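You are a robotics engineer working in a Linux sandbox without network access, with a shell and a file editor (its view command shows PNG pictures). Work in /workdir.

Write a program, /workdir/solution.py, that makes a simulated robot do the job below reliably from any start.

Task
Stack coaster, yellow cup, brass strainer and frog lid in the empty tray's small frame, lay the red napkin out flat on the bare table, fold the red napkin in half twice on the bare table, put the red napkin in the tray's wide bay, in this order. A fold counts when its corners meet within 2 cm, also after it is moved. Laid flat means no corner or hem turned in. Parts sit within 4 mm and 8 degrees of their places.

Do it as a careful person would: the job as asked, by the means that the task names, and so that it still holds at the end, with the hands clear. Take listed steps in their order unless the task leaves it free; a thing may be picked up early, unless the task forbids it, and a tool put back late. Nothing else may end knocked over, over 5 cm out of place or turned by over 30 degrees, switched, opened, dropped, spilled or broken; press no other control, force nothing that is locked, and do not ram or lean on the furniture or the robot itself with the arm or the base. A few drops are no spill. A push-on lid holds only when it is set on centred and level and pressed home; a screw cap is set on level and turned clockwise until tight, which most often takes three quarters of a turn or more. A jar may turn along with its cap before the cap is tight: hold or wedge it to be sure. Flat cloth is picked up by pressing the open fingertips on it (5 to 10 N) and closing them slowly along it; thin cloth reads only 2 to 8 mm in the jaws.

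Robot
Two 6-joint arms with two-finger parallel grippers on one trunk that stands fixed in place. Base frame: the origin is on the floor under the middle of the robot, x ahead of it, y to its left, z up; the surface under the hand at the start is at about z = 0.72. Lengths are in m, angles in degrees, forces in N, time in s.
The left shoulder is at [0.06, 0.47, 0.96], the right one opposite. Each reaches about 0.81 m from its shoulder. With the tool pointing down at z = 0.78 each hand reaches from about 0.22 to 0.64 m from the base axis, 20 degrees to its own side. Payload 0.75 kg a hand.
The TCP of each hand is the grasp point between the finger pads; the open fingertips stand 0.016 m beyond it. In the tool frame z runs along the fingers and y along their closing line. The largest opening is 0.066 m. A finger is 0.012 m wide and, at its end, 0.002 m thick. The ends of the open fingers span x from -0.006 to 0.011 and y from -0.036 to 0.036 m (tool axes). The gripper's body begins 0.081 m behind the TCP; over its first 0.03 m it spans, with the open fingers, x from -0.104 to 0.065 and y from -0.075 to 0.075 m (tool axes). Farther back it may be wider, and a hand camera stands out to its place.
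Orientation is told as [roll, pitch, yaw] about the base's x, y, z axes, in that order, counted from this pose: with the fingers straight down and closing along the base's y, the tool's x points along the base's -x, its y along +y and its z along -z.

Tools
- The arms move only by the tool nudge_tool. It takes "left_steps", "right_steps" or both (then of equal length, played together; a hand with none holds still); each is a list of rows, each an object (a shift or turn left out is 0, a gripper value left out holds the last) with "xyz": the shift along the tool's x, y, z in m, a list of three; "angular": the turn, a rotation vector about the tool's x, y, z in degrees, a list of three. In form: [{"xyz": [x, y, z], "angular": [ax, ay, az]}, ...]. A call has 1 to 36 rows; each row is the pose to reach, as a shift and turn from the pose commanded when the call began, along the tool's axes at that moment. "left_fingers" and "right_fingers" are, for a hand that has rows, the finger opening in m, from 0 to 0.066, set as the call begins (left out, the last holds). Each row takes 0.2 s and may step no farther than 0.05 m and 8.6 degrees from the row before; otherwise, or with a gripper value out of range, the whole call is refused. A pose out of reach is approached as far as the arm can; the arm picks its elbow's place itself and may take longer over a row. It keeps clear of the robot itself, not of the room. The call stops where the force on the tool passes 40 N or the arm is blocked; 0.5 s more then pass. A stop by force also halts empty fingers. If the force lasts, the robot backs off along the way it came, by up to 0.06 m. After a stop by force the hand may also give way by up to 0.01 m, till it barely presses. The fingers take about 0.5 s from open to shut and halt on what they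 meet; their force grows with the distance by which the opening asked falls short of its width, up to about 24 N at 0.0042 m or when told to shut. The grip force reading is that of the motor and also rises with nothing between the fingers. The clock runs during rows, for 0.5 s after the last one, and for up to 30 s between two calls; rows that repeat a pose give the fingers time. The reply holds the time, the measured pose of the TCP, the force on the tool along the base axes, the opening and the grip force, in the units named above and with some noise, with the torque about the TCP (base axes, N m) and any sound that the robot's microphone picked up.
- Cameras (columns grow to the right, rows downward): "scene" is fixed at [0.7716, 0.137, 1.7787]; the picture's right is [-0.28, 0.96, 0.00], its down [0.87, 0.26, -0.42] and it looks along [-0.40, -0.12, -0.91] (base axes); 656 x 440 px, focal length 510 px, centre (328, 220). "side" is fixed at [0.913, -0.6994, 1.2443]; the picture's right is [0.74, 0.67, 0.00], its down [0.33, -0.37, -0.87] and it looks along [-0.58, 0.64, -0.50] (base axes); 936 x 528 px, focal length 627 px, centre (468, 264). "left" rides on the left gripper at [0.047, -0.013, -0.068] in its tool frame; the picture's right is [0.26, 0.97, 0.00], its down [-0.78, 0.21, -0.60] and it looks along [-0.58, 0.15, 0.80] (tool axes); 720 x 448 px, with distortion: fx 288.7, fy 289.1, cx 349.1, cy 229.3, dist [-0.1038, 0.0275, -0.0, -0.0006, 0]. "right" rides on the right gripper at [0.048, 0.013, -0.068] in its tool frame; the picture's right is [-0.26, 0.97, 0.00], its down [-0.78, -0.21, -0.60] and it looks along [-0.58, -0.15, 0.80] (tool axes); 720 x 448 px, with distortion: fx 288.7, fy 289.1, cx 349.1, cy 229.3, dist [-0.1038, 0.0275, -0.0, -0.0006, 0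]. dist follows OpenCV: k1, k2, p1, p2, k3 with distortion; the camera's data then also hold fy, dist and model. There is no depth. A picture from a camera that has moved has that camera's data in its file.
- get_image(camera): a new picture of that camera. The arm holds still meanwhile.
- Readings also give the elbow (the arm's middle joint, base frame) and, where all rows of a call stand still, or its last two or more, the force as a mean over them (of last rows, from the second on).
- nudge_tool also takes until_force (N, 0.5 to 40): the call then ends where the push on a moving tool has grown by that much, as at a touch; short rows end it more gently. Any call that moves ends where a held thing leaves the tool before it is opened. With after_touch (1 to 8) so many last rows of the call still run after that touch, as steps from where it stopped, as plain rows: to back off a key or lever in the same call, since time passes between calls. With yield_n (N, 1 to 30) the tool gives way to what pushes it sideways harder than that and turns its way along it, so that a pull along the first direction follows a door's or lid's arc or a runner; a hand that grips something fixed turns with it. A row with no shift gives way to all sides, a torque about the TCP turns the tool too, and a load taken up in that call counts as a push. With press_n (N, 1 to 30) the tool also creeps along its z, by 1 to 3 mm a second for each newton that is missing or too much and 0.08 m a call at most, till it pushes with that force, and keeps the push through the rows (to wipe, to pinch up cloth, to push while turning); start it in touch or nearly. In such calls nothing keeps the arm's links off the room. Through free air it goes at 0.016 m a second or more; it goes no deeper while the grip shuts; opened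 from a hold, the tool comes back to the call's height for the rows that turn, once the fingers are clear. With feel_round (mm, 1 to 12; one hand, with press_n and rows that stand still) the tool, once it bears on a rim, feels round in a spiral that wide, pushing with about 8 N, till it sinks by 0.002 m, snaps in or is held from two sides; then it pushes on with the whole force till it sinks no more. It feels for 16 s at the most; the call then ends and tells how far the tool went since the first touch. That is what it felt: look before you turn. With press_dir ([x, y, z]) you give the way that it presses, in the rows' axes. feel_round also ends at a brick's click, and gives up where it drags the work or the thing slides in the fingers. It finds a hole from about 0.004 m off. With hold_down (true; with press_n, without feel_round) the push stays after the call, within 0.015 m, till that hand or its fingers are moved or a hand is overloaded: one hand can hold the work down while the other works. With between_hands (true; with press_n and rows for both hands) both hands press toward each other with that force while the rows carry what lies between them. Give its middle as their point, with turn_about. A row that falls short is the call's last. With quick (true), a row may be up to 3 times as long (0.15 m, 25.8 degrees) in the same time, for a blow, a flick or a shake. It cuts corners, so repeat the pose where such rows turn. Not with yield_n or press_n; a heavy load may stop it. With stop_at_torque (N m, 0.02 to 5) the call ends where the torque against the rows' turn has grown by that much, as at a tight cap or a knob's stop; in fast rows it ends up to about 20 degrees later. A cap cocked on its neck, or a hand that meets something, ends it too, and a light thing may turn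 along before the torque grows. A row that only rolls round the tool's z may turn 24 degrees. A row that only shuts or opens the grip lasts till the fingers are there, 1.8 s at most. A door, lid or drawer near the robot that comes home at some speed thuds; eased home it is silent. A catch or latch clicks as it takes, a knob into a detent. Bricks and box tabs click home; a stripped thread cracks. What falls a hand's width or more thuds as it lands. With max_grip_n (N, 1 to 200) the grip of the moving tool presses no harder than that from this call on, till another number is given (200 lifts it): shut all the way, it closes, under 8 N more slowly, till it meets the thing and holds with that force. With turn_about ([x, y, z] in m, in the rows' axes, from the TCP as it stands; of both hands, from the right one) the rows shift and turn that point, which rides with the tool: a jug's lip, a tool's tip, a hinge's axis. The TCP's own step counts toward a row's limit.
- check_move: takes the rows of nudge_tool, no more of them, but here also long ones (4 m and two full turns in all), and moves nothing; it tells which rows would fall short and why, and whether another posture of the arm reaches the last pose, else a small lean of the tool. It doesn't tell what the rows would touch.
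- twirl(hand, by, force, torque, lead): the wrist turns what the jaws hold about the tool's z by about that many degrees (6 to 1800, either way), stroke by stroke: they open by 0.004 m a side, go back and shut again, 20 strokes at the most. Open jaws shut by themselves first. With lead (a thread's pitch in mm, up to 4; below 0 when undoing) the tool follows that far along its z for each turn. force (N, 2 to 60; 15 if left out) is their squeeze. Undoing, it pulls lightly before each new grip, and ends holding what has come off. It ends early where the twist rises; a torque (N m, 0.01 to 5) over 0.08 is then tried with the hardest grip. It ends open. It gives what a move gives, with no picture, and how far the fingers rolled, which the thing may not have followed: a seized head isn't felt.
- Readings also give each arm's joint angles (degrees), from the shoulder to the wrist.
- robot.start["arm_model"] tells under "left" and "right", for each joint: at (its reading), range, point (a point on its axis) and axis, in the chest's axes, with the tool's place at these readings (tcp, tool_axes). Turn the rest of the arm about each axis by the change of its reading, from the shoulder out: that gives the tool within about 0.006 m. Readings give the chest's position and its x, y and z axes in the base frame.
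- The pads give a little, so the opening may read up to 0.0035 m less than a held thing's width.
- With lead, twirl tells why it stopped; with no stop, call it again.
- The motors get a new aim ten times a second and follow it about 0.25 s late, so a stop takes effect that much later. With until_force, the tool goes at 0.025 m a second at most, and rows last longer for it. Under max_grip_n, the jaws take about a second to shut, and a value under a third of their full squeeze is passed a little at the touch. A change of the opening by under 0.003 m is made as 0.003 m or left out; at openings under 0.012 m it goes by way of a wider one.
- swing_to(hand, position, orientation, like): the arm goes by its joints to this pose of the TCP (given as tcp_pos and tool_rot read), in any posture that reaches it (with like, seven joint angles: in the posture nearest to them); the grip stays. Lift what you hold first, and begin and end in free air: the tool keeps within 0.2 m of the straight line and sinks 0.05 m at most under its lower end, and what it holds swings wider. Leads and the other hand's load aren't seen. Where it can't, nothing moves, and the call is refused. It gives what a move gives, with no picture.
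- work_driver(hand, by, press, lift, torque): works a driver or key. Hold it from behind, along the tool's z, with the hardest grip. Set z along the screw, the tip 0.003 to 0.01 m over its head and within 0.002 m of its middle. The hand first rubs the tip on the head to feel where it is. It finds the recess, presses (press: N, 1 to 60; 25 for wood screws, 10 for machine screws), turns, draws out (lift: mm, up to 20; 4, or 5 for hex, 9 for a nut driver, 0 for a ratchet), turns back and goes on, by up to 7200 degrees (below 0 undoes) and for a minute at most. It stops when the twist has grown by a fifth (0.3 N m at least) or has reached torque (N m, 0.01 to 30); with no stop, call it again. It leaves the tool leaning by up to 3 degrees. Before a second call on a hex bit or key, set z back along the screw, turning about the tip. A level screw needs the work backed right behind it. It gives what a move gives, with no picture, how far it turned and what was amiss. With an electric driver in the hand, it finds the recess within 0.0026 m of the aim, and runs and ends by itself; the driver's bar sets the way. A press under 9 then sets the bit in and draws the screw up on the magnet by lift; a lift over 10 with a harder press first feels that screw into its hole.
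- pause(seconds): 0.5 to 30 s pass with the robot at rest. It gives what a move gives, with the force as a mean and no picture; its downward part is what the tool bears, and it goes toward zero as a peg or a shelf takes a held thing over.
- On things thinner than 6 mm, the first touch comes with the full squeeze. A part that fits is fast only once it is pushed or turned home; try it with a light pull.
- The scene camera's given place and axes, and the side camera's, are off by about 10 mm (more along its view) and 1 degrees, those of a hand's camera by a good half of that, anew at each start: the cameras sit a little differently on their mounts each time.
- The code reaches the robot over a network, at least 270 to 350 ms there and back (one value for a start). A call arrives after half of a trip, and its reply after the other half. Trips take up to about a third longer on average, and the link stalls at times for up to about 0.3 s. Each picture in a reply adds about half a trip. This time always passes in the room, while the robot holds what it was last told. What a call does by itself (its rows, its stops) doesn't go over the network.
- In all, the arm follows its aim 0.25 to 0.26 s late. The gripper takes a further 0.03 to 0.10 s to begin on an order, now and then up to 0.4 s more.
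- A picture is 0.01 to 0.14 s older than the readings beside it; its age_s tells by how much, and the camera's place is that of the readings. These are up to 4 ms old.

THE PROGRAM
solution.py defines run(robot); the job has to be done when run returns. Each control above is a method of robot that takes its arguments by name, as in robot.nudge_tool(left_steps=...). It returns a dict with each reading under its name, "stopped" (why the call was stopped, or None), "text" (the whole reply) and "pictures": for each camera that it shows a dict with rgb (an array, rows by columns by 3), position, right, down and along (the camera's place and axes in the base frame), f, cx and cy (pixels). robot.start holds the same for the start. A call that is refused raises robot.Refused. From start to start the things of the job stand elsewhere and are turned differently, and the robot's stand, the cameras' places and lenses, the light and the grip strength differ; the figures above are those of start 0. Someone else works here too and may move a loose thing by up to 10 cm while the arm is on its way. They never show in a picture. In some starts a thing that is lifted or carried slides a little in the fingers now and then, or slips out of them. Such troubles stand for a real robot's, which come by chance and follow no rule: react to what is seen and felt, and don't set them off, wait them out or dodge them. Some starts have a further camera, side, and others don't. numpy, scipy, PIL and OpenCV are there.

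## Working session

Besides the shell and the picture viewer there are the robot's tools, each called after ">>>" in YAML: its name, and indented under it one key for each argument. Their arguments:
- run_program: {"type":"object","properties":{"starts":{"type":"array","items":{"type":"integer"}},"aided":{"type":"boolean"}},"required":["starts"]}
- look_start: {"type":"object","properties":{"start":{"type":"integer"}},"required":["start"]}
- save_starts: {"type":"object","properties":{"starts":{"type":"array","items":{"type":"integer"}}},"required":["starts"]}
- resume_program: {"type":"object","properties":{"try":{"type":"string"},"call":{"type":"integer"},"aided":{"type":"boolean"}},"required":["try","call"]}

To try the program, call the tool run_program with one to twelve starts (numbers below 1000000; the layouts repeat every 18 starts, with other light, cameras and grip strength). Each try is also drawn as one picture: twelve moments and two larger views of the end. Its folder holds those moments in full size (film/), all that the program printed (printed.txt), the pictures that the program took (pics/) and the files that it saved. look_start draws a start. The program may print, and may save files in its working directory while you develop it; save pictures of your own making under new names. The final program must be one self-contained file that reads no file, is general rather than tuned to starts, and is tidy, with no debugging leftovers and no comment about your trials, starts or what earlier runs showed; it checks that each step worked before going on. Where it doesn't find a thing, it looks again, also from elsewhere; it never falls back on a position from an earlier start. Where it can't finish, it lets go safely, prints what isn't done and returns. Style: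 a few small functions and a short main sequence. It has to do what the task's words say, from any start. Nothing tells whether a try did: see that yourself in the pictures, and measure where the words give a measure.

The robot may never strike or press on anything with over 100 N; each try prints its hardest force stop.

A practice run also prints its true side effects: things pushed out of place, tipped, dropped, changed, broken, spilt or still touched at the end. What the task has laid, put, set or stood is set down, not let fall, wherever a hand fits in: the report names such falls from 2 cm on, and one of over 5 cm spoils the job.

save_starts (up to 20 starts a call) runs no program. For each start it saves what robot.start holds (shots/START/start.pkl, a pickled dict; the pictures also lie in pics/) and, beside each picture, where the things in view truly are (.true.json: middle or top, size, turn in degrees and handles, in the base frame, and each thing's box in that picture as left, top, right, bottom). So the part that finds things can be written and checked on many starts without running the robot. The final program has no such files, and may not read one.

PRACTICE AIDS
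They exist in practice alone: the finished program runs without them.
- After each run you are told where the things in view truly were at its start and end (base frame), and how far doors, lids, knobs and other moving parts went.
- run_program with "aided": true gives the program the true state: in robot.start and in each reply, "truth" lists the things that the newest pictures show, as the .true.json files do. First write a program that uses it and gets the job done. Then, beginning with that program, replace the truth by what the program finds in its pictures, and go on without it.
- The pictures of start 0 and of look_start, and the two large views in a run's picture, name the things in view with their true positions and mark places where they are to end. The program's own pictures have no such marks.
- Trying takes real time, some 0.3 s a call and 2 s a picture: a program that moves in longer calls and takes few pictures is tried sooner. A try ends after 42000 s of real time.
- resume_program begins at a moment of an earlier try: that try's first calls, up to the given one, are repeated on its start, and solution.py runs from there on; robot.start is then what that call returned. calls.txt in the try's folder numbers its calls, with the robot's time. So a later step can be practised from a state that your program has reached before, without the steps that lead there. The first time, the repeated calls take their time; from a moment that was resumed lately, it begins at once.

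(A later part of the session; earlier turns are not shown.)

>>> run_program:
  starts: [66,67,68,69,70,71,72,73,74,75,76,77]
  aided: true

```text
start 66: the program ran to its end; ended at 300 s after 149 calls; force stops 0; side effects: guest napkin is still touched; picture: runs/167_start66/film.png
truly, at the start (base frame, m): wooden coaster middle [0.642, 0.348, 0.728], turned 148.0 degrees; yellow guest cup middle [0.649, 0.216, 0.745], turned 34.0 degrees; brass strainer middle [0.412, 0.226, 0.736], turned 47.0 degrees; frog lid middle [0.557, 0.168, 0.737], turned 86.0 degrees; red napkin middle [0.606, -0.19, 0.738], its own corners [[0.508, -0.15, 0.749], [0.556, -0.28, 0.748], [0.706, -0.231, 0.725], [0.646, -0.093, 0.73]], 32% lying open; bare table top [0.593, 0.14, 0.72], turned -90.0 degrees; tray's wide bay top [0.485, 0.464, 0.726], turned -90.0 degrees; guest tray middle [0.485, 0.42, 0.728], turned -90.0 degrees; bamboo dish middle [0.609, -0.19, 0.731], turned -68.0 degrees
truly, at the end (base frame, m): wooden coaster middle [0.485, 0.325, 0.734], turned -89.0 degrees; yellow guest cup middle [0.486, 0.325, 0.765], turned 9.0 degrees; brass strainer middle [0.486, 0.325, 0.784], turned 59.0 degrees; frog lid middle [0.485, 0.325, 0.811], turned 118.0 degrees; red napkin middle [0.308, 0.105, 0.993], its own corners [[0.335, 0.208, 0.963], [0.259, 0.022, 0.888], [0.293, -0.015, 1.002], [0.314, 0.188, 0.931]], 23% lying open; bare table top [0.593, 0.14, 0.72], turned -90.0 degrees; tray's wide bay top [0.485, 0.464, 0.726], turned -90.0 degrees

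start 67: the program ran to its end; ended at 1637 s after 847 calls; force stops 0; side effects: none; picture: runs/167_start67/film.png
truly, at the start (base frame, m): wooden coaster middle [0.427, 0.164, 0.728], turned 154.0 degrees; yellow guest cup middle [0.625, 0.213, 0.745], turned 80.0 degrees; brass strainer middle [0.518, 0.205, 0.736], turned 169.0 degrees; frog lid middle [0.614, 0.353, 0.737], turned -107.0 degrees; red napkin middle [0.493, -0.187, 0.738], its own corners [[0.414, -0.117, 0.749], [0.416, -0.255, 0.748], [0.574, -0.259, 0.725], [0.563, -0.109, 0.73]], 31% lying open; bare table top [0.493, 0.14, 0.72], turned -90.0 degrees; tray's wide bay top [0.385, 0.464, 0.726], turned -90.0 degrees; guest tray middle [0.385, 0.42, 0.728], turned -90.0 degrees; bamboo dish middle [0.496, -0.188, 0.731], turned -87.0 degrees; spare wooden slat middle [0.692, 0.485, 0.886], turned -90.0 degrees
truly, at the end (base frame, m): wooden coaster middle [0.386, 0.33, 0.734], turned -90.0 degrees; yellow guest cup middle [0.386, 0.33, 0.765], turned 37.0 degrees; brass strainer middle [0.386, 0.329, 0.784], turned 174.0 degrees; frog lid middle [0.386, 0.329, 0.811], turned -72.0 degrees; red napkin middle [0.471, 0.083, 0.725], its own corners [[0.371, -0.073, 0.738], [0.563, -0.011, 0.721], [0.579, 0.218, 0.725], [0.324, 0.191, 0.721]], 83% lying open; bare table top [0.493, 0.14, 0.72], turned -90.0 degrees; tray's wide bay top [0.386, 0.467, 0.726], turned -90.0 degrees; guest tray middle [0.386, 0.423, 0.728], turned -90.0 degrees; bamboo dish middle [0.496, -0.188, 0.731], turned -87.0 degrees
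truly, parts that move: tea scale tare button slides from 0 (shut) to 2 (open) mm: -0 at the start, -0 to -0 on the way, -0 at the end

start 68: the program ran to its end; ended at 949 s after 470 calls; force stops 1, the hardest at 43 N; side effects: none; picture: runs/167_start68/film.png
truly, at the start (base frame, m): wooden coaster middle [0.545, 0.385, 0.728], turned -138.0 degrees; yellow guest cup middle [0.568, 0.152, 0.745], turned 175.0 degrees; brass strainer middle [0.452, 0.167, 0.736], turned -127.0 degrees; frog lid middle [0.362, 0.115, 0.737], turned -78.0 degrees; red napkin middle [0.384, -0.202, 0.738], its own corners [[0.315, -0.122, 0.749], [0.299, -0.259, 0.748], [0.456, -0.283, 0.725], [0.464, -0.133, 0.73]], 31% lying open; bare table top [0.493, 0.14, 0.72], turned -90.0 degrees; tray's wide bay top [0.385, 0.464, 0.726], turned -90.0 degrees; bamboo dish middle [0.387, -0.203, 0.731], turned -94.0 degrees; guest tray middle [0.385, 0.42, 0.728], turned -90.0 degrees; spare wooden slat middle [0.692, 0.485, 0.886], turned -90.0 degrees
truly, at the end (base frame, m): wooden coaster middle [0.386, 0.325, 0.734], turned -90.0 degrees; yellow guest cup middle [0.385, 0.324, 0.765], turned 154.0 degrees; brass strainer middle [0.384, 0.325, 0.784], turned -111.0 degrees; frog lid middle [0.384, 0.324, 0.811], turned -34.0 degrees; red napkin middle [0.36, 0.086, 0.728], its own corners [[0.263, 0.218, 0.738], [0.452, 0.089, 0.721], [0.278, -0.066, 0.722], [0.471, 0.097, 0.731]], 39% lying open; bare table top [0.493, 0.14, 0.72], turned -90.0 degrees; tray's wide bay top [0.385, 0.464, 0.726], turned -90.0 degrees; bamboo dish middle [0.387, -0.203, 0.731], turned -94.0 degrees; guest tray middle [0.385, 0.42, 0.728], turned -90.0 degrees
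truly, parts that move: tea scale tare button slides from 0 (shut) to 2 (open) mm: -0 at the start, -0 to -0 on the way, -0 at the end

start 69: the program ran to its end; ended at 1022 s after 556 calls; force stops 0; side effects: none; picture: runs/167_start69/film.png
truly, at the start (base frame, m): wooden coaster middle [0.642, 0.343, 0.728], turned 5.0 degrees; yellow guest cup middle [0.613, 0.081, 0.745], turned -7.0 degrees; brass strainer middle [0.471, 0.174, 0.736], turned 147.0 degrees; frog lid middle [0.515, 0.046, 0.737], turned 133.0 degrees; red napkin middle [0.484, -0.222, 0.738], its own corners [[0.421, -0.137, 0.749], [0.394, -0.272, 0.748], [0.549, -0.308, 0.725], [0.568, -0.159, 0.73]], 31% lying open; bare table top [0.543, 0.09, 0.72], turned -90.0 degrees; tray's wide bay top [0.435, 0.414, 0.726], turned -90.0 degrees; bamboo dish middle [0.486, -0.223, 0.731], turned -99.0 degrees; guest tray middle [0.435, 0.37, 0.728], turned -90.0 degrees
truly, at the end (base frame, m): wooden coaster middle [0.436, 0.275, 0.734], turned 90.0 degrees; red napkin middle [0.449, 0.045, 0.723], its own corners [[0.323, 0.195, 0.728], [0.314, -0.074, 0.724], [0.561, -0.099, 0.726], [0.571, 0.176, 0.721]], 88% lying open; bare table top [0.543, 0.09, 0.72], turned -90.0 degrees; tray's wide bay top [0.435, 0.414, 0.726], turned -90.0 degrees; bamboo dish middle [0.486, -0.223, 0.731], turned -99.0 degrees; guest tray middle [0.435, 0.37, 0.728], turned -90.0 degrees; white-rimmed tasting cup middle [0.845, 0.203, 0.754], turned -160.0 degrees; spare wooden slat middle [0.742, 0.435, 0.886], turned -90.0 degrees; pitted tasting cup middle [0.877, 0.108, 0.756], turned 175.0 degrees; moss-glazed tasting cup middle [0.849, 0.019, 0.754], turned 150.0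 degrees; black tasting cup middle [0.874, -0.08, 0.756], turned 125.0 degrees; wooden tea tray middle [0.865, 0.065, 0.73], turned -91.0 degrees; tea serving jug middle [0.863, -0.219, 0.764], turned -130.0 degrees; white tea cup middle [0.752, 0.508, 0.872], turned 145.0 degrees; box lid middle [0.67, -0.48, 0.806], turned -85.0 degrees; two-frog rock figurine middle [0.831, 0.473, 0.823], turned -90.0 degrees
truly, parts that move: tea scale tare button slides from 0 (shut) to 2 (open) mm: -0 at the start, -0 to -0 on the way, -0 at the end

start 70: the program ran to its end; ended at 1174 s after 641 calls; force stops 0; side effects: none; picture: runs/167_start70/film.png
truly, at the start (base frame, m): wooden coaster middle [0.504, 0.226, 0.728], turned 80.0 degrees; yellow guest cup middle [0.518, -0.031, 0.745], turned -127.0 degrees; brass strainer middle [0.461, 0.059, 0.736], turned -8.0 degrees; frog lid middle [0.292, 0.017, 0.737], turned 68.0 degrees; red napkin middle [0.444, -0.344, 0.738], its own corners [[0.369, -0.27, 0.749], [0.364, -0.408, 0.748], [0.522, -0.419, 0.725], [0.518, -0.268, 0.73]], 31% lying open; bare table top [0.443, -0.01, 0.72], turned -90.0 degrees; tray's wide bay top [0.335, 0.314, 0.726], turned -90.0 degrees; guest tray middle [0.335, 0.27, 0.728], turned -90.0 degrees; bamboo dish middle [0.447, -0.345, 0.731], turned -90.0 degrees; spare wooden slat middle [0.641, 0.335, 0.886], turned -90.0 degrees; white tea cup middle [0.652, 0.408, 0.872], turned 145.0 degrees; white-rimmed tasting cup middle [0.745, 0.103, 0.754], turned -160.0 degrees; purple-banded tea cup middle [0.615, 0.485, 0.876], turned 171.0 degrees; two-frog rock figurine middle [0.731, 0.373, 0.823], turned -90.0 degrees
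truly, at the end (base frame, m): wooden coaster middle [0.336, 0.173, 0.734], turned 89.0 degrees; yellow guest cup middle [0.336, 0.174, 0.765], turned 173.0 degrees; brass strainer middle [0.335, 0.175, 0.784], turned -10.0 degrees; frog lid middle [0.335, 0.175, 0.811], turned 121.0 degrees; red napkin middle [0.376, -0.026, 0.726], its own corners [[0.496, -0.022, 0.73], [0.442, -0.02, 0.72], [0.423, -0.097, 0.729], [0.433, -0.116, 0.721]], 34% lying open; bare table top [0.443, -0.01, 0.72], turned -90.0 degrees; tray's wide bay top [0.335, 0.312, 0.726], turned -90.0 degrees; guest tray middle [0.335, 0.268, 0.728], turned -90.0 degrees; bamboo dish middle [0.447, -0.345, 0.731], turned -90.0 degrees
truly, parts that move: tea scale tare button slides from 0 (shut) to 2 (open) mm: -0 at the start, -0 to -0 on the way, -0 at the end

start 71: the program ran to its end; ended at 1249 s after 619 calls; force stops 0; side effects: none; picture: runs/167_start71/film.png
truly, at the start (base frame, m): wooden coaster middle [0.534, 0.303, 0.728], turned 107.0 degrees; yellow guest cup middle [0.534, 0.176, 0.745], turned 163.0 degrees; brass strainer middle [0.458, 0.067, 0.736], turned 55.0 degrees; frog lid middle [0.287, 0.162, 0.737], turned -83.0 degrees; red napkin middle [0.323, -0.311, 0.738], its own corners [[0.264, -0.223, 0.749], [0.231, -0.357, 0.748], [0.383, -0.4, 0.725], [0.41, -0.252, 0.73]], 31% lying open; bare table top [0.443, 0.09, 0.72], turned -90.0 degrees; tray's wide bay top [0.335, 0.414, 0.726], turned -90.0 degrees; guest tray middle [0.335, 0.37, 0.728], turned -90.0 degrees; spare wooden slat middle [0.642, 0.435, 0.886], turned -90.0 degrees; bamboo dish middle [0.325, -0.312, 0.731], turned -102.0 degrees; white tea cup middle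 [0.652, 0.508, 0.872], turned 145.0 degrees; purple-banded tea cup middle [0.615, 0.585, 0.876], turned 171.0 degrees; white-rimmed tasting cup middle [0.745, 0.203, 0.754], turned -160.0 degrees; wide white-rimmed tea cup middle [0.71, 0.532, 0.838], turned -176.0 degrees; frog tomato figurine middle [0.725, 0.546, 0.873], turned -143.0 degrees; rose-glazed tea cup middle [0.68, 0.586, 0.837], turned -135.0 degrees
truly, at the end (base frame, m): wooden coaster middle [0.336, 0.275, 0.734], turned 90.0 degrees; yellow guest cup middle [0.335, 0.274, 0.765], turned 160.0 degrees; brass strainer middle [0.336, 0.276, 0.784], turned 66.0 degrees; frog lid middle [0.336, 0.275, 0.811], turned -40.0 degrees; red napkin middle [0.504, -0.026, 0.735], its own corners [[0.405, 0.004, 0.725], [0.531, 0.016, 0.721], [0.561, -0.003, 0.723], [0.393, -0.036, 0.737]], 26% lying open; bare table top [0.443, 0.09, 0.72], turned -90.0 degrees; tray's wide bay top [0.335, 0.413, 0.726], turned -90.0 degrees; bamboo dish middle [0.326, -0.312, 0.731], turned -102.0 degrees; guest tray middle [0.335, 0.369, 0.728], turned -90.0 degrees
truly, parts that move: tea scale tare button slides from 0 (shut) to 2 (open) mm: -0 at the start, -0 to -0 on the way, -0 at the end

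start 72: the program ran to its end; ended at 1004 s after 499 calls; force stops 1, the hardest at 40 N; side effects: none; picture: runs/167_start72/film.png
truly, at the start (base frame, m): wooden coaster middle [0.597, 0.286, 0.728], turned 164.0 degrees; yellow guest cup middle [0.587, 0.156, 0.745], turned 103.0 degrees; brass strainer middle [0.428, 0.124, 0.736], turned 94.0 degrees; frog lid middle [0.366, 0.035, 0.737], turned -45.0 degrees; red napkin middle [0.399, -0.296, 0.738], its own corners [[0.318, -0.228, 0.749], [0.323, -0.365, 0.748], [0.481, -0.365, 0.725], [0.466, -0.215, 0.73]], 31% lying open; bare table top [0.493, 0.04, 0.72], turned -90.0 degrees; tray's wide bay top [0.385, 0.364, 0.726], turned -90.0 degrees; bamboo dish middle [0.401, -0.297, 0.731], turned -86.0 degrees; guest tray middle [0.385, 0.32, 0.728], turned -90.0 degrees
truly, at the end (base frame, m): wooden coaster middle [0.386, 0.224, 0.734], turned -90.0 degrees; yellow guest cup middle [0.386, 0.225, 0.765], turned 66.0 degrees; brass strainer middle [0.386, 0.226, 0.784], turned 101.0 degrees; frog lid middle [0.387, 0.225, 0.811], turned 2.0 degrees; red napkin middle [0.467, -0.013, 0.723], its own corners [[0.604, 0.097, 0.721], [0.361, 0.132, 0.721], [0.329, -0.133, 0.739], [0.577, -0.121, 0.728]], 89% lying open; bare table top [0.493, 0.04, 0.72], turned -90.0 degrees; tray's wide bay top [0.385, 0.364, 0.726], turned -90.0 degrees; guest tray middle [0.385, 0.32, 0.728], turned -90.0 degrees; bamboo dish middle [0.402, -0.297, 0.731], turned -86.0 degrees

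start 73: the program ran to its end; ended at 1413 s after 647 calls; force stops 0; side effects: none; picture: runs/167_start73/film.png
truly, at the start (base frame, m): wooden coaster middle [0.575, 0.3, 0.728], turned -81.0 degrees; yellow guest cup middle [0.564, 0.192, 0.745], turned -87.0 degrees; brass strainer middle [0.48, 0.098, 0.736], turned -136.0 degrees; frog lid middle [0.374, 0.106, 0.737], turned -177.0 degrees; red napkin middle [0.407, -0.265, 0.738], its own corners [[0.317, -0.209, 0.749], [0.343, -0.345, 0.748], [0.499, -0.321, 0.725], [0.462, -0.175, 0.73]], 31% lying open; bare table top [0.493, 0.04, 0.72], turned -90.0 degrees; tray's wide bay top [0.385, 0.364, 0.726], turned -90.0 degrees; bamboo dish middle [0.41, -0.265, 0.731], turned -77.0 degrees; guest tray middle [0.385, 0.32, 0.728], turned -90.0 degrees; spare wooden slat middle [0.692, 0.385, 0.886], turned -90.0 degrees; white tea cup middle [0.702, 0.458, 0.872], turned 145.0 degrees
truly, at the end (base frame, m): wooden coaster middle [0.386, 0.225, 0.734], turned -90.0 degrees; yellow guest cup middle [0.387, 0.225, 0.765], turned -94.0 degrees; brass strainer middle [0.387, 0.225, 0.784], turned -131.0 degrees; frog lid middle [0.386, 0.225, 0.811], turned -134.0 degrees; red napkin middle [0.49, -0.02, 0.733], its own corners [[0.348, -0.11, 0.737], [0.44, 0.074, 0.725], [0.493, 0.028, 0.745], [0.485, 0.027, 0.721]], 30% lying open; bare table top [0.493, 0.04, 0.72], turned -90.0 degrees; tray's wide bay top [0.385, 0.364, 0.726], turned -90.0 degrees; guest tray middle [0.385, 0.32, 0.728], turned -90.0 degrees; bamboo dish middle [0.41, -0.265, 0.731], turned -77.0 degrees
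truly, parts that move: tea scale tare button slides from 0 (shut) to 2 (open) mm: -0 at the start, -0 to -0 on the way, -0 at the end

start 74: the program ran to its end; ended at 584 s after 290 calls; force stops 0; side effects: guest napkin is still touched; picture: runs/167_start74/film.png
truly, at the start (base frame, m): wooden coaster middle [0.743, 0.305, 0.728], turned 52.0 degrees; yellow guest cup middle [0.667, 0.168, 0.745], turned 4.0 degrees; brass strainer middle [0.491, 0.064, 0.736], turned -88.0 degrees; frog lid middle [0.484, 0.175, 0.737], turned -159.0 degrees; red napkin middle [0.527, -0.272, 0.738], its own corners [[0.443, -0.208, 0.749], [0.455, -0.345, 0.748], [0.613, -0.337, 0.725], [0.591, -0.188, 0.73]], 31% lying open; bare table top [0.593, 0.09, 0.72], turned -90.0 degrees; tray's wide bay top [0.485, 0.414, 0.726], turned -90.0 degrees; guest tray middle [0.485, 0.37, 0.728], turned -90.0 degrees; bamboo dish middle [0.53, -0.273, 0.731], turned -83.0 degrees
truly, at the end (base frame, m): wooden coaster middle [0.486, 0.275, 0.734], turned 90.0 degrees; yellow guest cup middle [0.487, 0.275, 0.765], turned -45.0 degrees; brass strainer middle [0.487, 0.275, 0.784], turned -69.0 degrees; frog lid middle [0.486, 0.275, 0.811], turned 162.0 degrees; red napkin middle [0.305, 0.018, 0.967], its own corners [[0.263, 0.012, 0.793], [0.249, -0.024, 0.975], [0.371, 0.018, 0.969], [0.222, -0.009, 0.957]], 11% lying open; bare table top [0.593, 0.09, 0.72], turned -90.0 degrees; tray's wide bay top [0.485, 0.414, 0.726], turned -90.0 degrees; guest tray middle [0.485, 0.37, 0.728], turned -90.0 degrees

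start 75: the program ran to its end; ended at 821 s after 380 calls; force stops 0; side effects: none; picture: runs/167_start75/film.png
truly, at the start (base frame, m): wooden coaster middle [0.629, 0.334, 0.728], turned -34.0 degrees; yellow guest cup middle [0.627, 0.224, 0.745], turned -83.0 degrees; brass strainer middle [0.566, 0.04, 0.736], turned 46.0 degrees; frog lid middle [0.452, 0.105, 0.737], turned -124.0 degrees; red napkin middle [0.468, -0.21, 0.738], its own corners [[0.384, -0.147, 0.749], [0.396, -0.284, 0.748], [0.555, -0.275, 0.725], [0.531, -0.126, 0.73]], 31% lying open; bare table top [0.543, 0.09, 0.72], turned -90.0 degrees; tray's wide bay top [0.435, 0.414, 0.726], turned -90.0 degrees; guest tray middle [0.435, 0.37, 0.728], turned -90.0 degrees; spare wooden slat middle [0.741, 0.435, 0.886], turned -90.0 degrees; white tea cup middle [0.752, 0.508, 0.872], turned 145.0 degrees; bamboo dish middle [0.471, -0.211, 0.731], turned -82.0 degrees; purple-banded tea cup middle [0.715, 0.585, 0.876], turned 171.0 degrees; frog tomato figurine middle [0.825, 0.546, 0.873], turned -143.0 degrees; koi mug middle [0.802, 0.624, 0.896], turned 145.0 degrees; white-rimmed tasting cup middle [0.845, 0.203, 0.754], turned -160.0 degrees; moss-green koi tea cup middle [0.892, 0.487, 0.852], turned 135.0 degrees
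truly, at the end (base frame, m): wooden coaster middle [0.434, 0.275, 0.734], turned 90.0 degrees; yellow guest cup middle [0.435, 0.274, 0.765], turned -55.0 degrees; brass strainer middle [0.435, 0.274, 0.784], turned 102.0 degrees; frog lid middle [0.434, 0.274, 0.811], turned -75.0 degrees; red napkin middle [0.529, 0.052, 0.725], its own corners [[0.378, 0.162, 0.728], [0.419, -0.097, 0.721], [0.666, -0.041, 0.729], [0.6, 0.193, 0.724]], 83% lying open; bare table top [0.543, 0.09, 0.72], turned -90.0 degrees; tray's wide bay top [0.435, 0.414, 0.726], turned -90.0 degrees; guest tray middle [0.435, 0.37, 0.728], turned -90.0 degrees; bamboo dish middle [0.471, -0.211, 0.731], turned -82.0 degrees
truly, parts that move: tea scale tare button slides from 0 (shut) to 2 (open) mm: -0 at the start, -0 to -0 on the way, -0 at the end

start 76: the program ran to its end; ended at 1048 s after 473 calls; force stops 0; side effects: none; picture: runs/167_start76/film.png
truly, at the start (base frame, m): wooden coaster middle [0.579, 0.25, 0.728], turned 118.0 degrees; yellow guest cup middle [0.596, 0.135, 0.745], turned -98.0 degrees; brass strainer middle [0.511, 0.093, 0.736], turned 33.0 degrees; frog lid middle [0.367, -0.012, 0.737], turned 26.0 degrees; red napkin middle [0.424, -0.329, 0.738], its own corners [[0.364, -0.242, 0.749], [0.333, -0.376, 0.748], [0.486, -0.417, 0.725], [0.511, -0.268, 0.73]], 31% lying open; bare table top [0.493, 0.04, 0.72], turned -90.0 degrees; tray's wide bay top [0.385, 0.364, 0.726], turned -90.0 degrees; bamboo dish middle [0.427, -0.33, 0.731], turned -101.0 degrees; guest tray middle [0.385, 0.32, 0.728], turned -90.0 degrees
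truly, at the end (base frame, m): wooden coaster middle [0.386, 0.225, 0.734], turned 90.0 degrees; yellow guest cup middle [0.386, 0.226, 0.765], turned -143.0 degrees; brass strainer middle [0.386, 0.227, 0.784], turned 37.0 degrees; frog lid middle [0.385, 0.226, 0.811], turned 76.0 degrees; red napkin middle [0.471, -0.007, 0.736], its own corners [[0.406, -0.035, 0.731], [0.429, -0.014, 0.731], [0.606, 0.008, 0.722], [0.461, -0.005, 0.734]], 31% lying open; bare table top [0.493, 0.04, 0.72], turned -90.0 degrees; tray's wide bay top [0.385, 0.364, 0.726], turned -90.0 degrees; guest tray middle [0.385, 0.32, 0.728], turned -90.0 degrees; bamboo dish middle [0.427, -0.33, 0.731], turned -101.0 degrees
truly, parts that move: tea scale tare button slides from 0 (shut) to 2 (open) mm: -0 at the start, -0 to -0 on the way, -0 at the end

start 77: the program ran to its end; ended at 667 s after 350 calls; force stops 0; side effects: none; picture: runs/167_start77/film.png
truly, at the start (base frame, m): wooden coaster middle [0.535, 0.364, 0.728], turned 6.0 degrees; yellow guest cup middle [0.655, 0.22, 0.745], turned 102.0 degrees; brass strainer middle [0.438, 0.171, 0.736], turned 28.0 degrees; frog lid middle [0.332, 0.219, 0.737], turned -62.0 degrees; red napkin middle [0.416, -0.261, 0.738], its own corners [[0.35, -0.178, 0.749], [0.328, -0.314, 0.748], [0.483, -0.345, 0.725], [0.498, -0.195, 0.73]], 31% lying open; bare table top [0.493, 0.14, 0.72], turned -90.0 degrees; tray's wide bay top [0.385, 0.464, 0.726], turned -90.0 degrees; guest tray middle [0.385, 0.42, 0.728], turned -90.0 degrees; bamboo dish middle [0.419, -0.262, 0.731], turned -97.0 degrees; spare wooden slat middle [0.692, 0.485, 0.886], turned -90.0 degrees; white tea cup middle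 [0.702, 0.558, 0.872], turned 145.0 degrees; purple-banded tea cup middle [0.665, 0.635, 0.876], turned 171.0 degrees; white-rimmed tasting cup middle [0.795, 0.253, 0.754], turned -160.0 degrees
truly, at the end (base frame, m): wooden coaster middle [0.385, 0.326, 0.734], turned 90.0 degrees; yellow guest cup middle [0.386, 0.325, 0.765], turned 50.0 degrees; brass strainer middle [0.385, 0.324, 0.784], turned 41.0 degrees; frog lid middle [0.385, 0.323, 0.811], turned -25.0 degrees; red napkin middle [0.39, 0.451, 0.736], its own corners [[0.46, 0.371, 0.735], [0.448, 0.376, 0.74], [0.439, 0.385, 0.748], [0.437, 0.398, 0.752]], 24% lying open; bare table top [0.493, 0.14, 0.72], turned -90.0 degrees; tray's wide bay top [0.385, 0.464, 0.726], turned -90.0 degrees; bamboo dish middle [0.419, -0.262, 0.731], turned -97.0 degrees; guest tray middle [0.385, 0.42, 0.728], turned -90.0 degrees
truly, parts that move: tea scale tare button slides from 0 (shut) to 2 (open) mm: -0 at the start, -0 to -0 on the way, -0 at the end
```

```bash
cd /workdir; for s in 66 67 68 69; do echo "== $s"; grep -E '^RES' runs/167_start$s/dev.txt | grep -vE 'RES +(st|land|state|tilts|before|grips|down|close|sweep|corner) ' | cut -c5-170; done
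```

```text
== 66
P {'y1': -0.045, 'iron': 1, 'tries': 2}
final [([0, -1, 0], 0), ([1, -1, 0], 0), ([1, -1, 0], 0), ([0, -1, 1], 0)]
 overview 0.0204 [155, 162] 21 0.81 [130, 146, 145, 130] (0.32, 0.766)
 near None
 overview 0.0198 [152, 158] 20 0.82 [125, 144, 140, 134] (0.32, 0.766)
heap [[45, -73, 4], [23, -226, 1], [234, -185, 1], [178, -88, 1]] (0.46, 0.768)
 overview 0.0321 [198, 212] 7 0.77 [123, 166, 209, 188] (0.46, 0.768)
 near None
 far [('l', [507, 51], 'hd-34 t15>-34'), ('r', [529, -84], 'hd32 t15>32')]
 STRAIN 13.4 ['hd-30 t22>-29', 'hd22 t63>22']
shake_out Trouble no clear way for the arms
lay_out Trouble no clear way for the arms
Trouble no clear way for the arms
== 67
P {'y1': 0.045, 'iron': 1, 'tries': 2}
final [([0, 1, 0], 0), ([0, 1, 0], 0), ([0, 0, 0], 0), ([0, 0, 1], 0)]
 overview 0.0202 [154, 157] 0 0.84 [130, 147, 138, 138] (0.31, 0.766)
 near None
 overview 0.0197 [150, 155] 0 0.85 [131, 142, 138, 134] (0.31, 0.766)
heap [[102, 84, 6], [47, -117, 1], [164, -187, 1], [196, 8, 18]] (0.41, 0.762)
 overview 0.0282 [151, 245] -16 0.76 [78, 203, 135, 236] (0.41, 0.762)
 near [(0, [5]), (1, [3])]
 spread (array([260., 116., 273., 262.]), array([326., 310.])) (0.68, 0.751)
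 trails False
 spread (array([263., 141., 276., 263.]), array([346., 314.])) (0.72, 0.748)
 trails False
 spread (array([262., 143., 276., 263.]), array([346., 316.])) (0.72, 0.748)
 trails False
 overview 0.0544 [270, 272] -23 0.74 [264, 259, 142, 271] (0.75, 0.748)
 near [(0, [4]), (1, [5])]
 spread (array([258., 235., 276., 262.]), array([375., 353.])) (0.86, 0.744)
 trails False
 spread (array([260., 235., 276., 261.]), array([375., 354.])) (0.87, 0.742)
 trails False
 spread (array([261., 235., 276., 266.]), array([378., 355.])) (0.88, 0.741)
 trails False
 overview 0.0674 [274, 278] -6 0.88 [265, 254, 245, 272] (0.92, 0.741)
laid [0, 1, 2, 3] [270, 262, 242, 276] [381, 361] [11, 1, 1, 1] (0.92, 0.741)
 overview 0.0675 [274, 278] -6 0.88 [265, 252, 245, 272] (0.92, 0.741)
pinch [1.9, 1.9] hand [1, 1] moved [15, -16, -13, -14] now [-117, 121, -145, 95]
 drawn l [12, 15]
 drawn r [-9, 15]
 overview 0.0671 [270, 277] -6 0.9 [257, 257, 252, 266] (0.91, 0.733)
pinch [2.2, 1.9] hand [1, 1] moved [12, -13, 29, -6] now [-117, 119, -97, 122]
 drawn l [11, 14]
 drawn r [7]
 overview 0.0667 [265, 279] -6 0.9 [252, 257, 248, 270] (0.9, 0.733)
pinch [6.6, 2.0] hand [1, 1] moved [4, -15, 8, -18] now [-123, 115, -116, 110]
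 drawn l [3, 16]
 drawn r [8, 18]
 overview 0.0667 [263, 280] -8 0.91 [243, 258, 253, 271] (0.9, 0.734)
pinch [2.0, 2.4] hand [1, 2] moved [14, -16, 19, -25] now [-102, 108, -108, 104]
 drawn l [18]
 drawn r [18, 27]
 overview 0.0371 [146, 279] 0 0.91 [123, 268, 130, 265] (0.52, 0.751)
F1 True T-B left [8, -3, 3] right [28, 5, -6]
 overview 0.0371 [146, 279] 0 0.91 [123, 268, 129, 264] (0.52, 0.751)
 overview 0.0371 [146, 279] 0 0.91 [123, 268, 129, 264] (0.52, 0.751)
pinch [4.9, 2.7] hand [0, 1] moved [-13, -29, 22, 26] now [127, 107, -115, -108]
 drawn l [24, 14]
 drawn r [27]
 overview 0.0182 [150, 154] 0 0.79 [148, 132, 107, 134] (0.26, 0.777)
F2 True 1 3D 76 xy 76 diag [1, -6, -11, 16] fan [20, 39, -38, -21] z [5, 1, 1, 1]
 overview 0.0182 [152, 154] 0 0.78 [152, 129, 111, 131] (0.26, 0.777)
 lifted True 215 0.0019 [[68, 51, 198], [78, 74, 184], [-1, -7, 13], [-18, 9, 5]]
 overview 0.0227 [158, 229] 34 0.62 [216, 129, 114, 156] (0.34, 0.768)
SQ False 3D 218 xy 218 diag [19, -88, -60, 128] fan [-94, 43, 40, 11] z [9, 1, 17, 9]
 overview 0.0227 [158, 230] 34 0.62 [217, 130, 114, 152] (0.34, 0.768)
 near None
 far [('l', [422, 117], 'hd-35 t0>0'), ('r', [393, -12], 'hd43 t15>43')]
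shake [[178, -125, 10], [192, -92, 5], [227, 125, 1], [120, -24, 2]] (0.36, 0.768)
 overview 0.0238 [163, 248] -37 0.59 [115, 183, 143, 191] (0.36, 0.768)
 near [(3, [3]), (0, [21])]
 spread (array([161., 265., 258., 252.]), array([329., 329.])) (0.77, 0.756)
 trails False
 spread (array([175., 260., 249., 254.]), array([326., 336.])) (0.77, 0.754)
 trails False
 spread (array([176., 254., 250., 255.]), array([327., 333.])) (0.77, 0.753)
 trails False
 overview 0.0569 [252, 277] -4 0.82 [249, 246, 197, 264] (0.78, 0.754)
 near [(3, [1]), (0, [12])]
 spread (array([175., 248., 228., 255.]), array([337., 304.])) (0.7, 0.762)
 trails False
 spread (array([175., 246., 229., 257.]), array([339., 303.])) (0.7, 0.762)
 trails False
 spread (array([174., 247., 228., 258.]), array([339., 303.])) (0.7, 0.763)
 trails False
 overview 0.0548 [236, 275] -11 0.85 [222, 259, 196, 254] (0.75, 0.748)
 far [('l', [479, 167], 'hd-29 t0>0'), ('r', [436, -19], 'hd40 t15>40')]
shake [[68, -157, 15], [264, -91, 1], [298, 129, 9], [46, 111, 1]] (0.87, 0.753)
 overview 0.0639 [258, 287] 3 0.86 [249, 265, 242, 214] (0.87, 0.753)
 near [(3, [3]), (0, [4])]
 spread (array([244., 273., 244., 256.]), array([364., 355.])) (0.87, 0.75)
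 trails False
 spread (array([245., 274., 245., 257.]), array([365., 356.])) (0.86, 0.75)
 trails False
 spread (array([245., 275., 245., 258.]), array([366., 358.])) (0.87, 0.75)
 trails False
 overview 0.0659 [270, 273] 0 0.9 [248, 255, 250, 268] (0.91, 0.739)
 near [(3, [4]), (0, [1])]
 spread (array([237., 274., 235., 259.]), array([363., 348.])) (0.85, 0.752)
 trails False
 spread (array([236., 274., 238., 261.]), array([366., 349.])) (0.84, 0.751)
 trails False
 spread (array([234., 274., 238., 262.]), array([366., 348.])) (0.85, 0.752)
 trails False
 overview 0.0651 [267, 274] 0 0.89 [253, 252, 241, 268] (0.88, 0.74)
 far [('l', [493, 202], 'hd-25 t0>0'), ('r', [486, -12], 'hd38 t30>38')]
shake [[94, -156, 20], [299, -94, 2], [302, 132, 7], [54, 108, 2]] (0.8, 0.76)
 overview 0.0569 [246, 284] 7 0.81 [242, 265, 224, 220] (0.8, 0.76)
 near [(3, [4]), (0, [2])]
 spread (array([225., 266., 238., 256.]), array([360., 338.])) (0.83, 0.75)
 trails False
 spread (array([234., 272., 237., 258.]), array([363., 346.])) (0.83, 0.748)
 trails False
 spread (array([236., 272., 238., 259.]), array([363., 348.])) (0.84, 0.749)
 trails False
 overview 0.065 [264, 275] 0 0.89 [250, 254, 238, 263] (0.89, 0.741)
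 near [(3, [2]), (0, [2])]
 spread (array([219., 268., 236., 259.]), array([360., 336.])) (0.83, 0.753)
 trails False
 spread (array([223., 269., 236., 261.]), array([362., 338.])) (0.83, 0.753)
 trails False
 spread (array([223., 269., 235., 261.]), array([363., 338.])) (0.83, 0.753)
 trails False
 overview 0.0653 [265, 274] 0 0.9 [248, 257, 234, 265] (0.89, 0.742)
 far [('l', [493, 202], 'hd-25 t0>0'), ('r', [479, -5], 'hd38 t30>38')]
shake [[81, -161, 18], [273, -99, 1], [289, 130, 5], [34, 103, 1]] (0.83, 0.75)
lay_out Trouble the napkin does not lie flat
Trouble the napkin does not lie flat
== 68
P {'y1': 0.045, 'iron': 1, 'tries': 2}
final [([1, -1, 0], 0), ([0, -2, 0], 0), ([-1, -1, 0], 0), ([-1, -2, 1], 0)]
 overview 0.02 [152, 158] -8 0.84 [130, 142, 143, 133] (0.31, 0.766)
 near None
 overview 0.0196 [151, 156] -8 0.84 [128, 141, 143, 131] (0.31, 0.766)
heap [[104, 120, 6], [35, -52, 1], [101, -164, 1], [198, -20, 3]] (0.4, 0.765)
 overview 0.0273 [139, 266] -21 0.74 [113, 221, 74, 236] (0.4, 0.765)
 near [(0, [4]), (2, [4])]
 spread (array([216., 237., 253., 252.]), array([265.,  36.])) (0.4, 0.76)
 trails False
 spread (array([229., 239., 258., 260.]), array([265.,  31.])) (0.4, 0.76)
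 trails False
 spread (array([228., 240., 259., 259.]), array([262.,  31.])) (0.41, 0.758)
 trails False
 overview 0.0278 [213, 270] -2 0.48 [134, 268, 237, 133] (0.42, 0.759)
 near [(0, [6]), (2, [10])]
 spread (array([229., 245., 260., 253.]), array([270.,  24.])) (0.39, 0.756)
 trails False
 spread (array([229., 242., 259., 256.]), array([270.,  28.])) (0.4, 0.756)
 trails False
 spread (array([226., 242., 260., 253.]), array([272.,  28.])) (0.4, 0.756)
 trails False
 overview 0.0279 [211, 266] 2 0.5 [123, 264, 240, 143] (0.41, 0.756)
 far [('l', [376, 159], 'hd-36 t0>0'), ('r', [355, -20], 'hd45 t0>0')]
shake [[180, 162, 8], [166, -74, 9], [213, -139, 4], [280, 26, 1]] (0.47, 0.754)
 overview 0.0322 [161, 286] 3 0.7 [123, 286, 105, 177] (0.47, 0.754)
 near [(0, [10]), (2, [11])]
 spread (array([147., 151., 233., 203.]), array([266., 106.])) (0.3, 0.758)
 trails False
 spread (array([192., 225., 230., 203.]), array([266.,  12.])) (0.33, 0.753)
 trails False
 spread (array([194., 225., 233., 205.]), array([267.,  12.])) (0.34, 0.752)
 trails False
 overview 0.0233 [173, 270] 1 0.5 [136, 266, 132, 175] (0.36, 0.749)
 near [(0, [18]), (2, [16])]
 spread (array([198., 229., 239., 212.]), array([286.,  16.])) (0.37, 0.762)
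 trails False
 spread (array([203., 231., 244., 214.]), array([289.,  15.])) (0.38, 0.761)
 trails False
 spread (array([208., 229., 242., 219.]), array([289.,  15.])) (0.38, 0.76)
 trails False
 overview 0.027 [170, 281] 8 0.57 [139, 276, 128, 169] (0.41, 0.757)
 far [('l', [376, 159], 'hd-36 t0>0'), ('r', [348, -5], 'hd47 t0>0')]
shake [[194, 165, 11], [235, -72, 10], [219, -146, 1], [306, 39, 1]] (0.34, 0.755)
 overview 0.0222 [110, 304] 8 0.66 [112, 299, 111, 188] (0.34, 0.755)
 near None
 far [('l', [548, 152], 'hd-26 t15>-26')]
shake [[165, 58, 13], [66, -35, 1], [52, -86, 3], [274, -62, 3]] (0.4, 0.758)
 overview 0.0271 [159, 223] -14 0.76 [204, 133, 179, 112] (0.4, 0.758)
 near [(0, [80]), (2, [3])]
 spread (array([197., 202., 251., 252.]), array([281.,  67.])) (0.4, 0.752)
 trails False
 spread (array([199., 203., 255., 259.]), array([283.,  72.])) (0.4, 0.75)
 trails False
 spread (array([202., 202., 255., 259.]), array([282.,  70.])) (0.39, 0.749)
 trails False
 overview 0.0271 [198, 275] -1 0.5 [153, 273, 142, 150] (0.41, 0.749)
 near [(0, [21]), (2, [12])]
 spread (array([219., 234., 248., 224.]), array([276.,  14.])) (0.36, 0.753)
 trails False
 spread (array([218., 235., 253., 228.]), array([274.,  19.])) (0.36, 0.751)
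 trails False
 spread (array([220., 230., 251., 231.]), array([277.,  21.])) (0.36, 0.752)
 trails False
lay_out Trouble the napkin does not lie flat
Trouble the napkin does not lie flat
== 69
P {'y1': 0.045, 'iron': 1, 'tries': 2}
final [([1, -1, 0], 0), ([1, -2, 0], 0), ([0, -2, 0], 0), ([-2, -2, 1], 0)]
 overview 0.0202 [155, 159] -11 0.82 [130, 144, 148, 130] (0.31, 0.766)
 near None
 overview 0.0196 [153, 156] -10 0.82 [130, 140, 146, 129] (0.31, 0.766)
heap [[119, 100, 4], [42, -107, 1], [143, -190, 1], [214, 15, 1]] (0.43, 0.758)
 overview 0.0299 [169, 248] -27 0.71 [130, 216, 129, 205] (0.43, 0.758)
 near [(0, [3]), (1, [3])]
 spread (array([259., 116., 273., 267.]), array([331., 306.])) (0.73, 0.747)
 trails False
 spread (array([259., 129., 271., 267.]), array([337., 308.])) (0.73, 0.745)
 trails False
 spread (array([259., 129., 271., 267.]), array([337., 308.])) (0.73, 0.745)
 trails False
 overview 0.0543 [264, 268] -24 0.77 [263, 259, 133, 261] (0.74, 0.745)
 near [(0, [6]), (1, [6])]
 spread (array([258.,  87., 272., 265.]), array([317., 292.])) (0.62, 0.761)
 trails False
 spread (array([259.,  88., 273., 266.]), array([318., 293.])) (0.62, 0.76)
 trails False
 spread (array([260.,  95., 274., 265.]), array([324., 295.])) (0.64, 0.76)
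 trails False
 overview 0.0493 [265, 272] -26 0.69 [266, 254, 115, 265] (0.68, 0.746)
 far [('l', [527, 70], 'hd-32 t15>-32'), ('r', [420, -80], 'hd38 t0>0')]
shake [[61, 134, 9], [93, -135, 1], [247, -126, 1], [278, 135, 1]] (0.69, 0.756)
 overview 0.0504 [225, 267] 2 0.84 [213, 265, 161, 256] (0.69, 0.756)
 near [(0, [5]), (1, [4])]
 spread (array([264., 248., 275., 263.]), array([383., 359.])) (0.88, 0.746)
 trails False
 spread (array([266., 249., 275., 263.]), array([382., 362.])) (0.87, 0.744)
 trails True
 overview 0.0677 [274, 275] -1 0.9 [259, 255, 256, 272] (0.93, 0.734)
laid [0, 1, 2, 3] [268, 266, 262, 276] [387, 371] [11, 3, 8, 1] (0.93, 0.734)
 overview 0.0677 [274, 275] -1 0.9 [259, 255, 256, 272] (0.93, 0.734)
pinch [1.9, 6.3] hand [0, -1] moved [9, -21, 6, -16] now [-123, 115, -123, 116]
 drawn l [4, 20]
 drawn r [6, 15]
 overview 0.0674 [275, 282] 0 0.87 [259, 263, 244, 270] (0.91, 0.735)
pinch [6.9, 2.7] hand [2, 2] moved [14, -4, 9, -19] now [-114, 127, -118, 105]
 drawn l [6]
 drawn r [5, 20]
 overview 0.066 [273, 280] -2 0.86 [261, 263, 233, 270] (0.89, 0.738)
pinch [8.2, 4.6] hand [1, 2] moved [21, -18, 3, -6] now [-110, 116, -116, 112]
 drawn l [18]
 drawn r [-1, 8]
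 overview 0.0639 [253, 286] -2 0.88 [231, 266, 242, 270] (0.87, 0.736)
F1 False T-B left [233, -15, -6] right [247, -18, 6]
 overview 0.0639 [253, 284] -2 0.89 [231, 265, 242, 271] (0.87, 0.736)
 near [(0, [7]), (1, [4])]
 spread (array([265., 247., 276., 265.]), array([384., 361.])) (0.89, 0.744)
 trails False
 spread (array([266., 246., 276., 266.]), array([384., 361.])) (0.89, 0.744)
 trails False
 spread (array([267., 247., 277., 267.]), array([385., 363.])) (0.89, 0.743)
 trails False
 overview 0.0676 [272, 278] -4 0.89 [256, 245, 256, 272] (0.91, 0.734)
laid [0, 1, 2, 3] [269, 258, 262, 277] [387, 367] [12, 7, 7, 1] (0.91, 0.734)
 overview 0.0676 [272, 278] -4 0.89 [256, 245, 255, 272] (0.91, 0.734)
pinch [2.7, 6.9] hand [1, 1] moved [11, -23, 10, -13] now [-122, 112, -121, 118]
 drawn l [24]
 drawn r [6, 14]
 overview 0.0651 [266, 283] -2 0.87 [247, 263, 244, 268] (0.88, 0.737)
 overview 0.0651 [271, 277] -4 0.87 [245, 263, 244, 270] (0.88, 0.737)
 overview 0.0651 [266, 283] -2 0.87 [247, 263, 244, 268] (0.88, 0.737)
F1 False T-B left [248, -19, -7] right [247, -25, 2]
Trouble the corners do not meet
```

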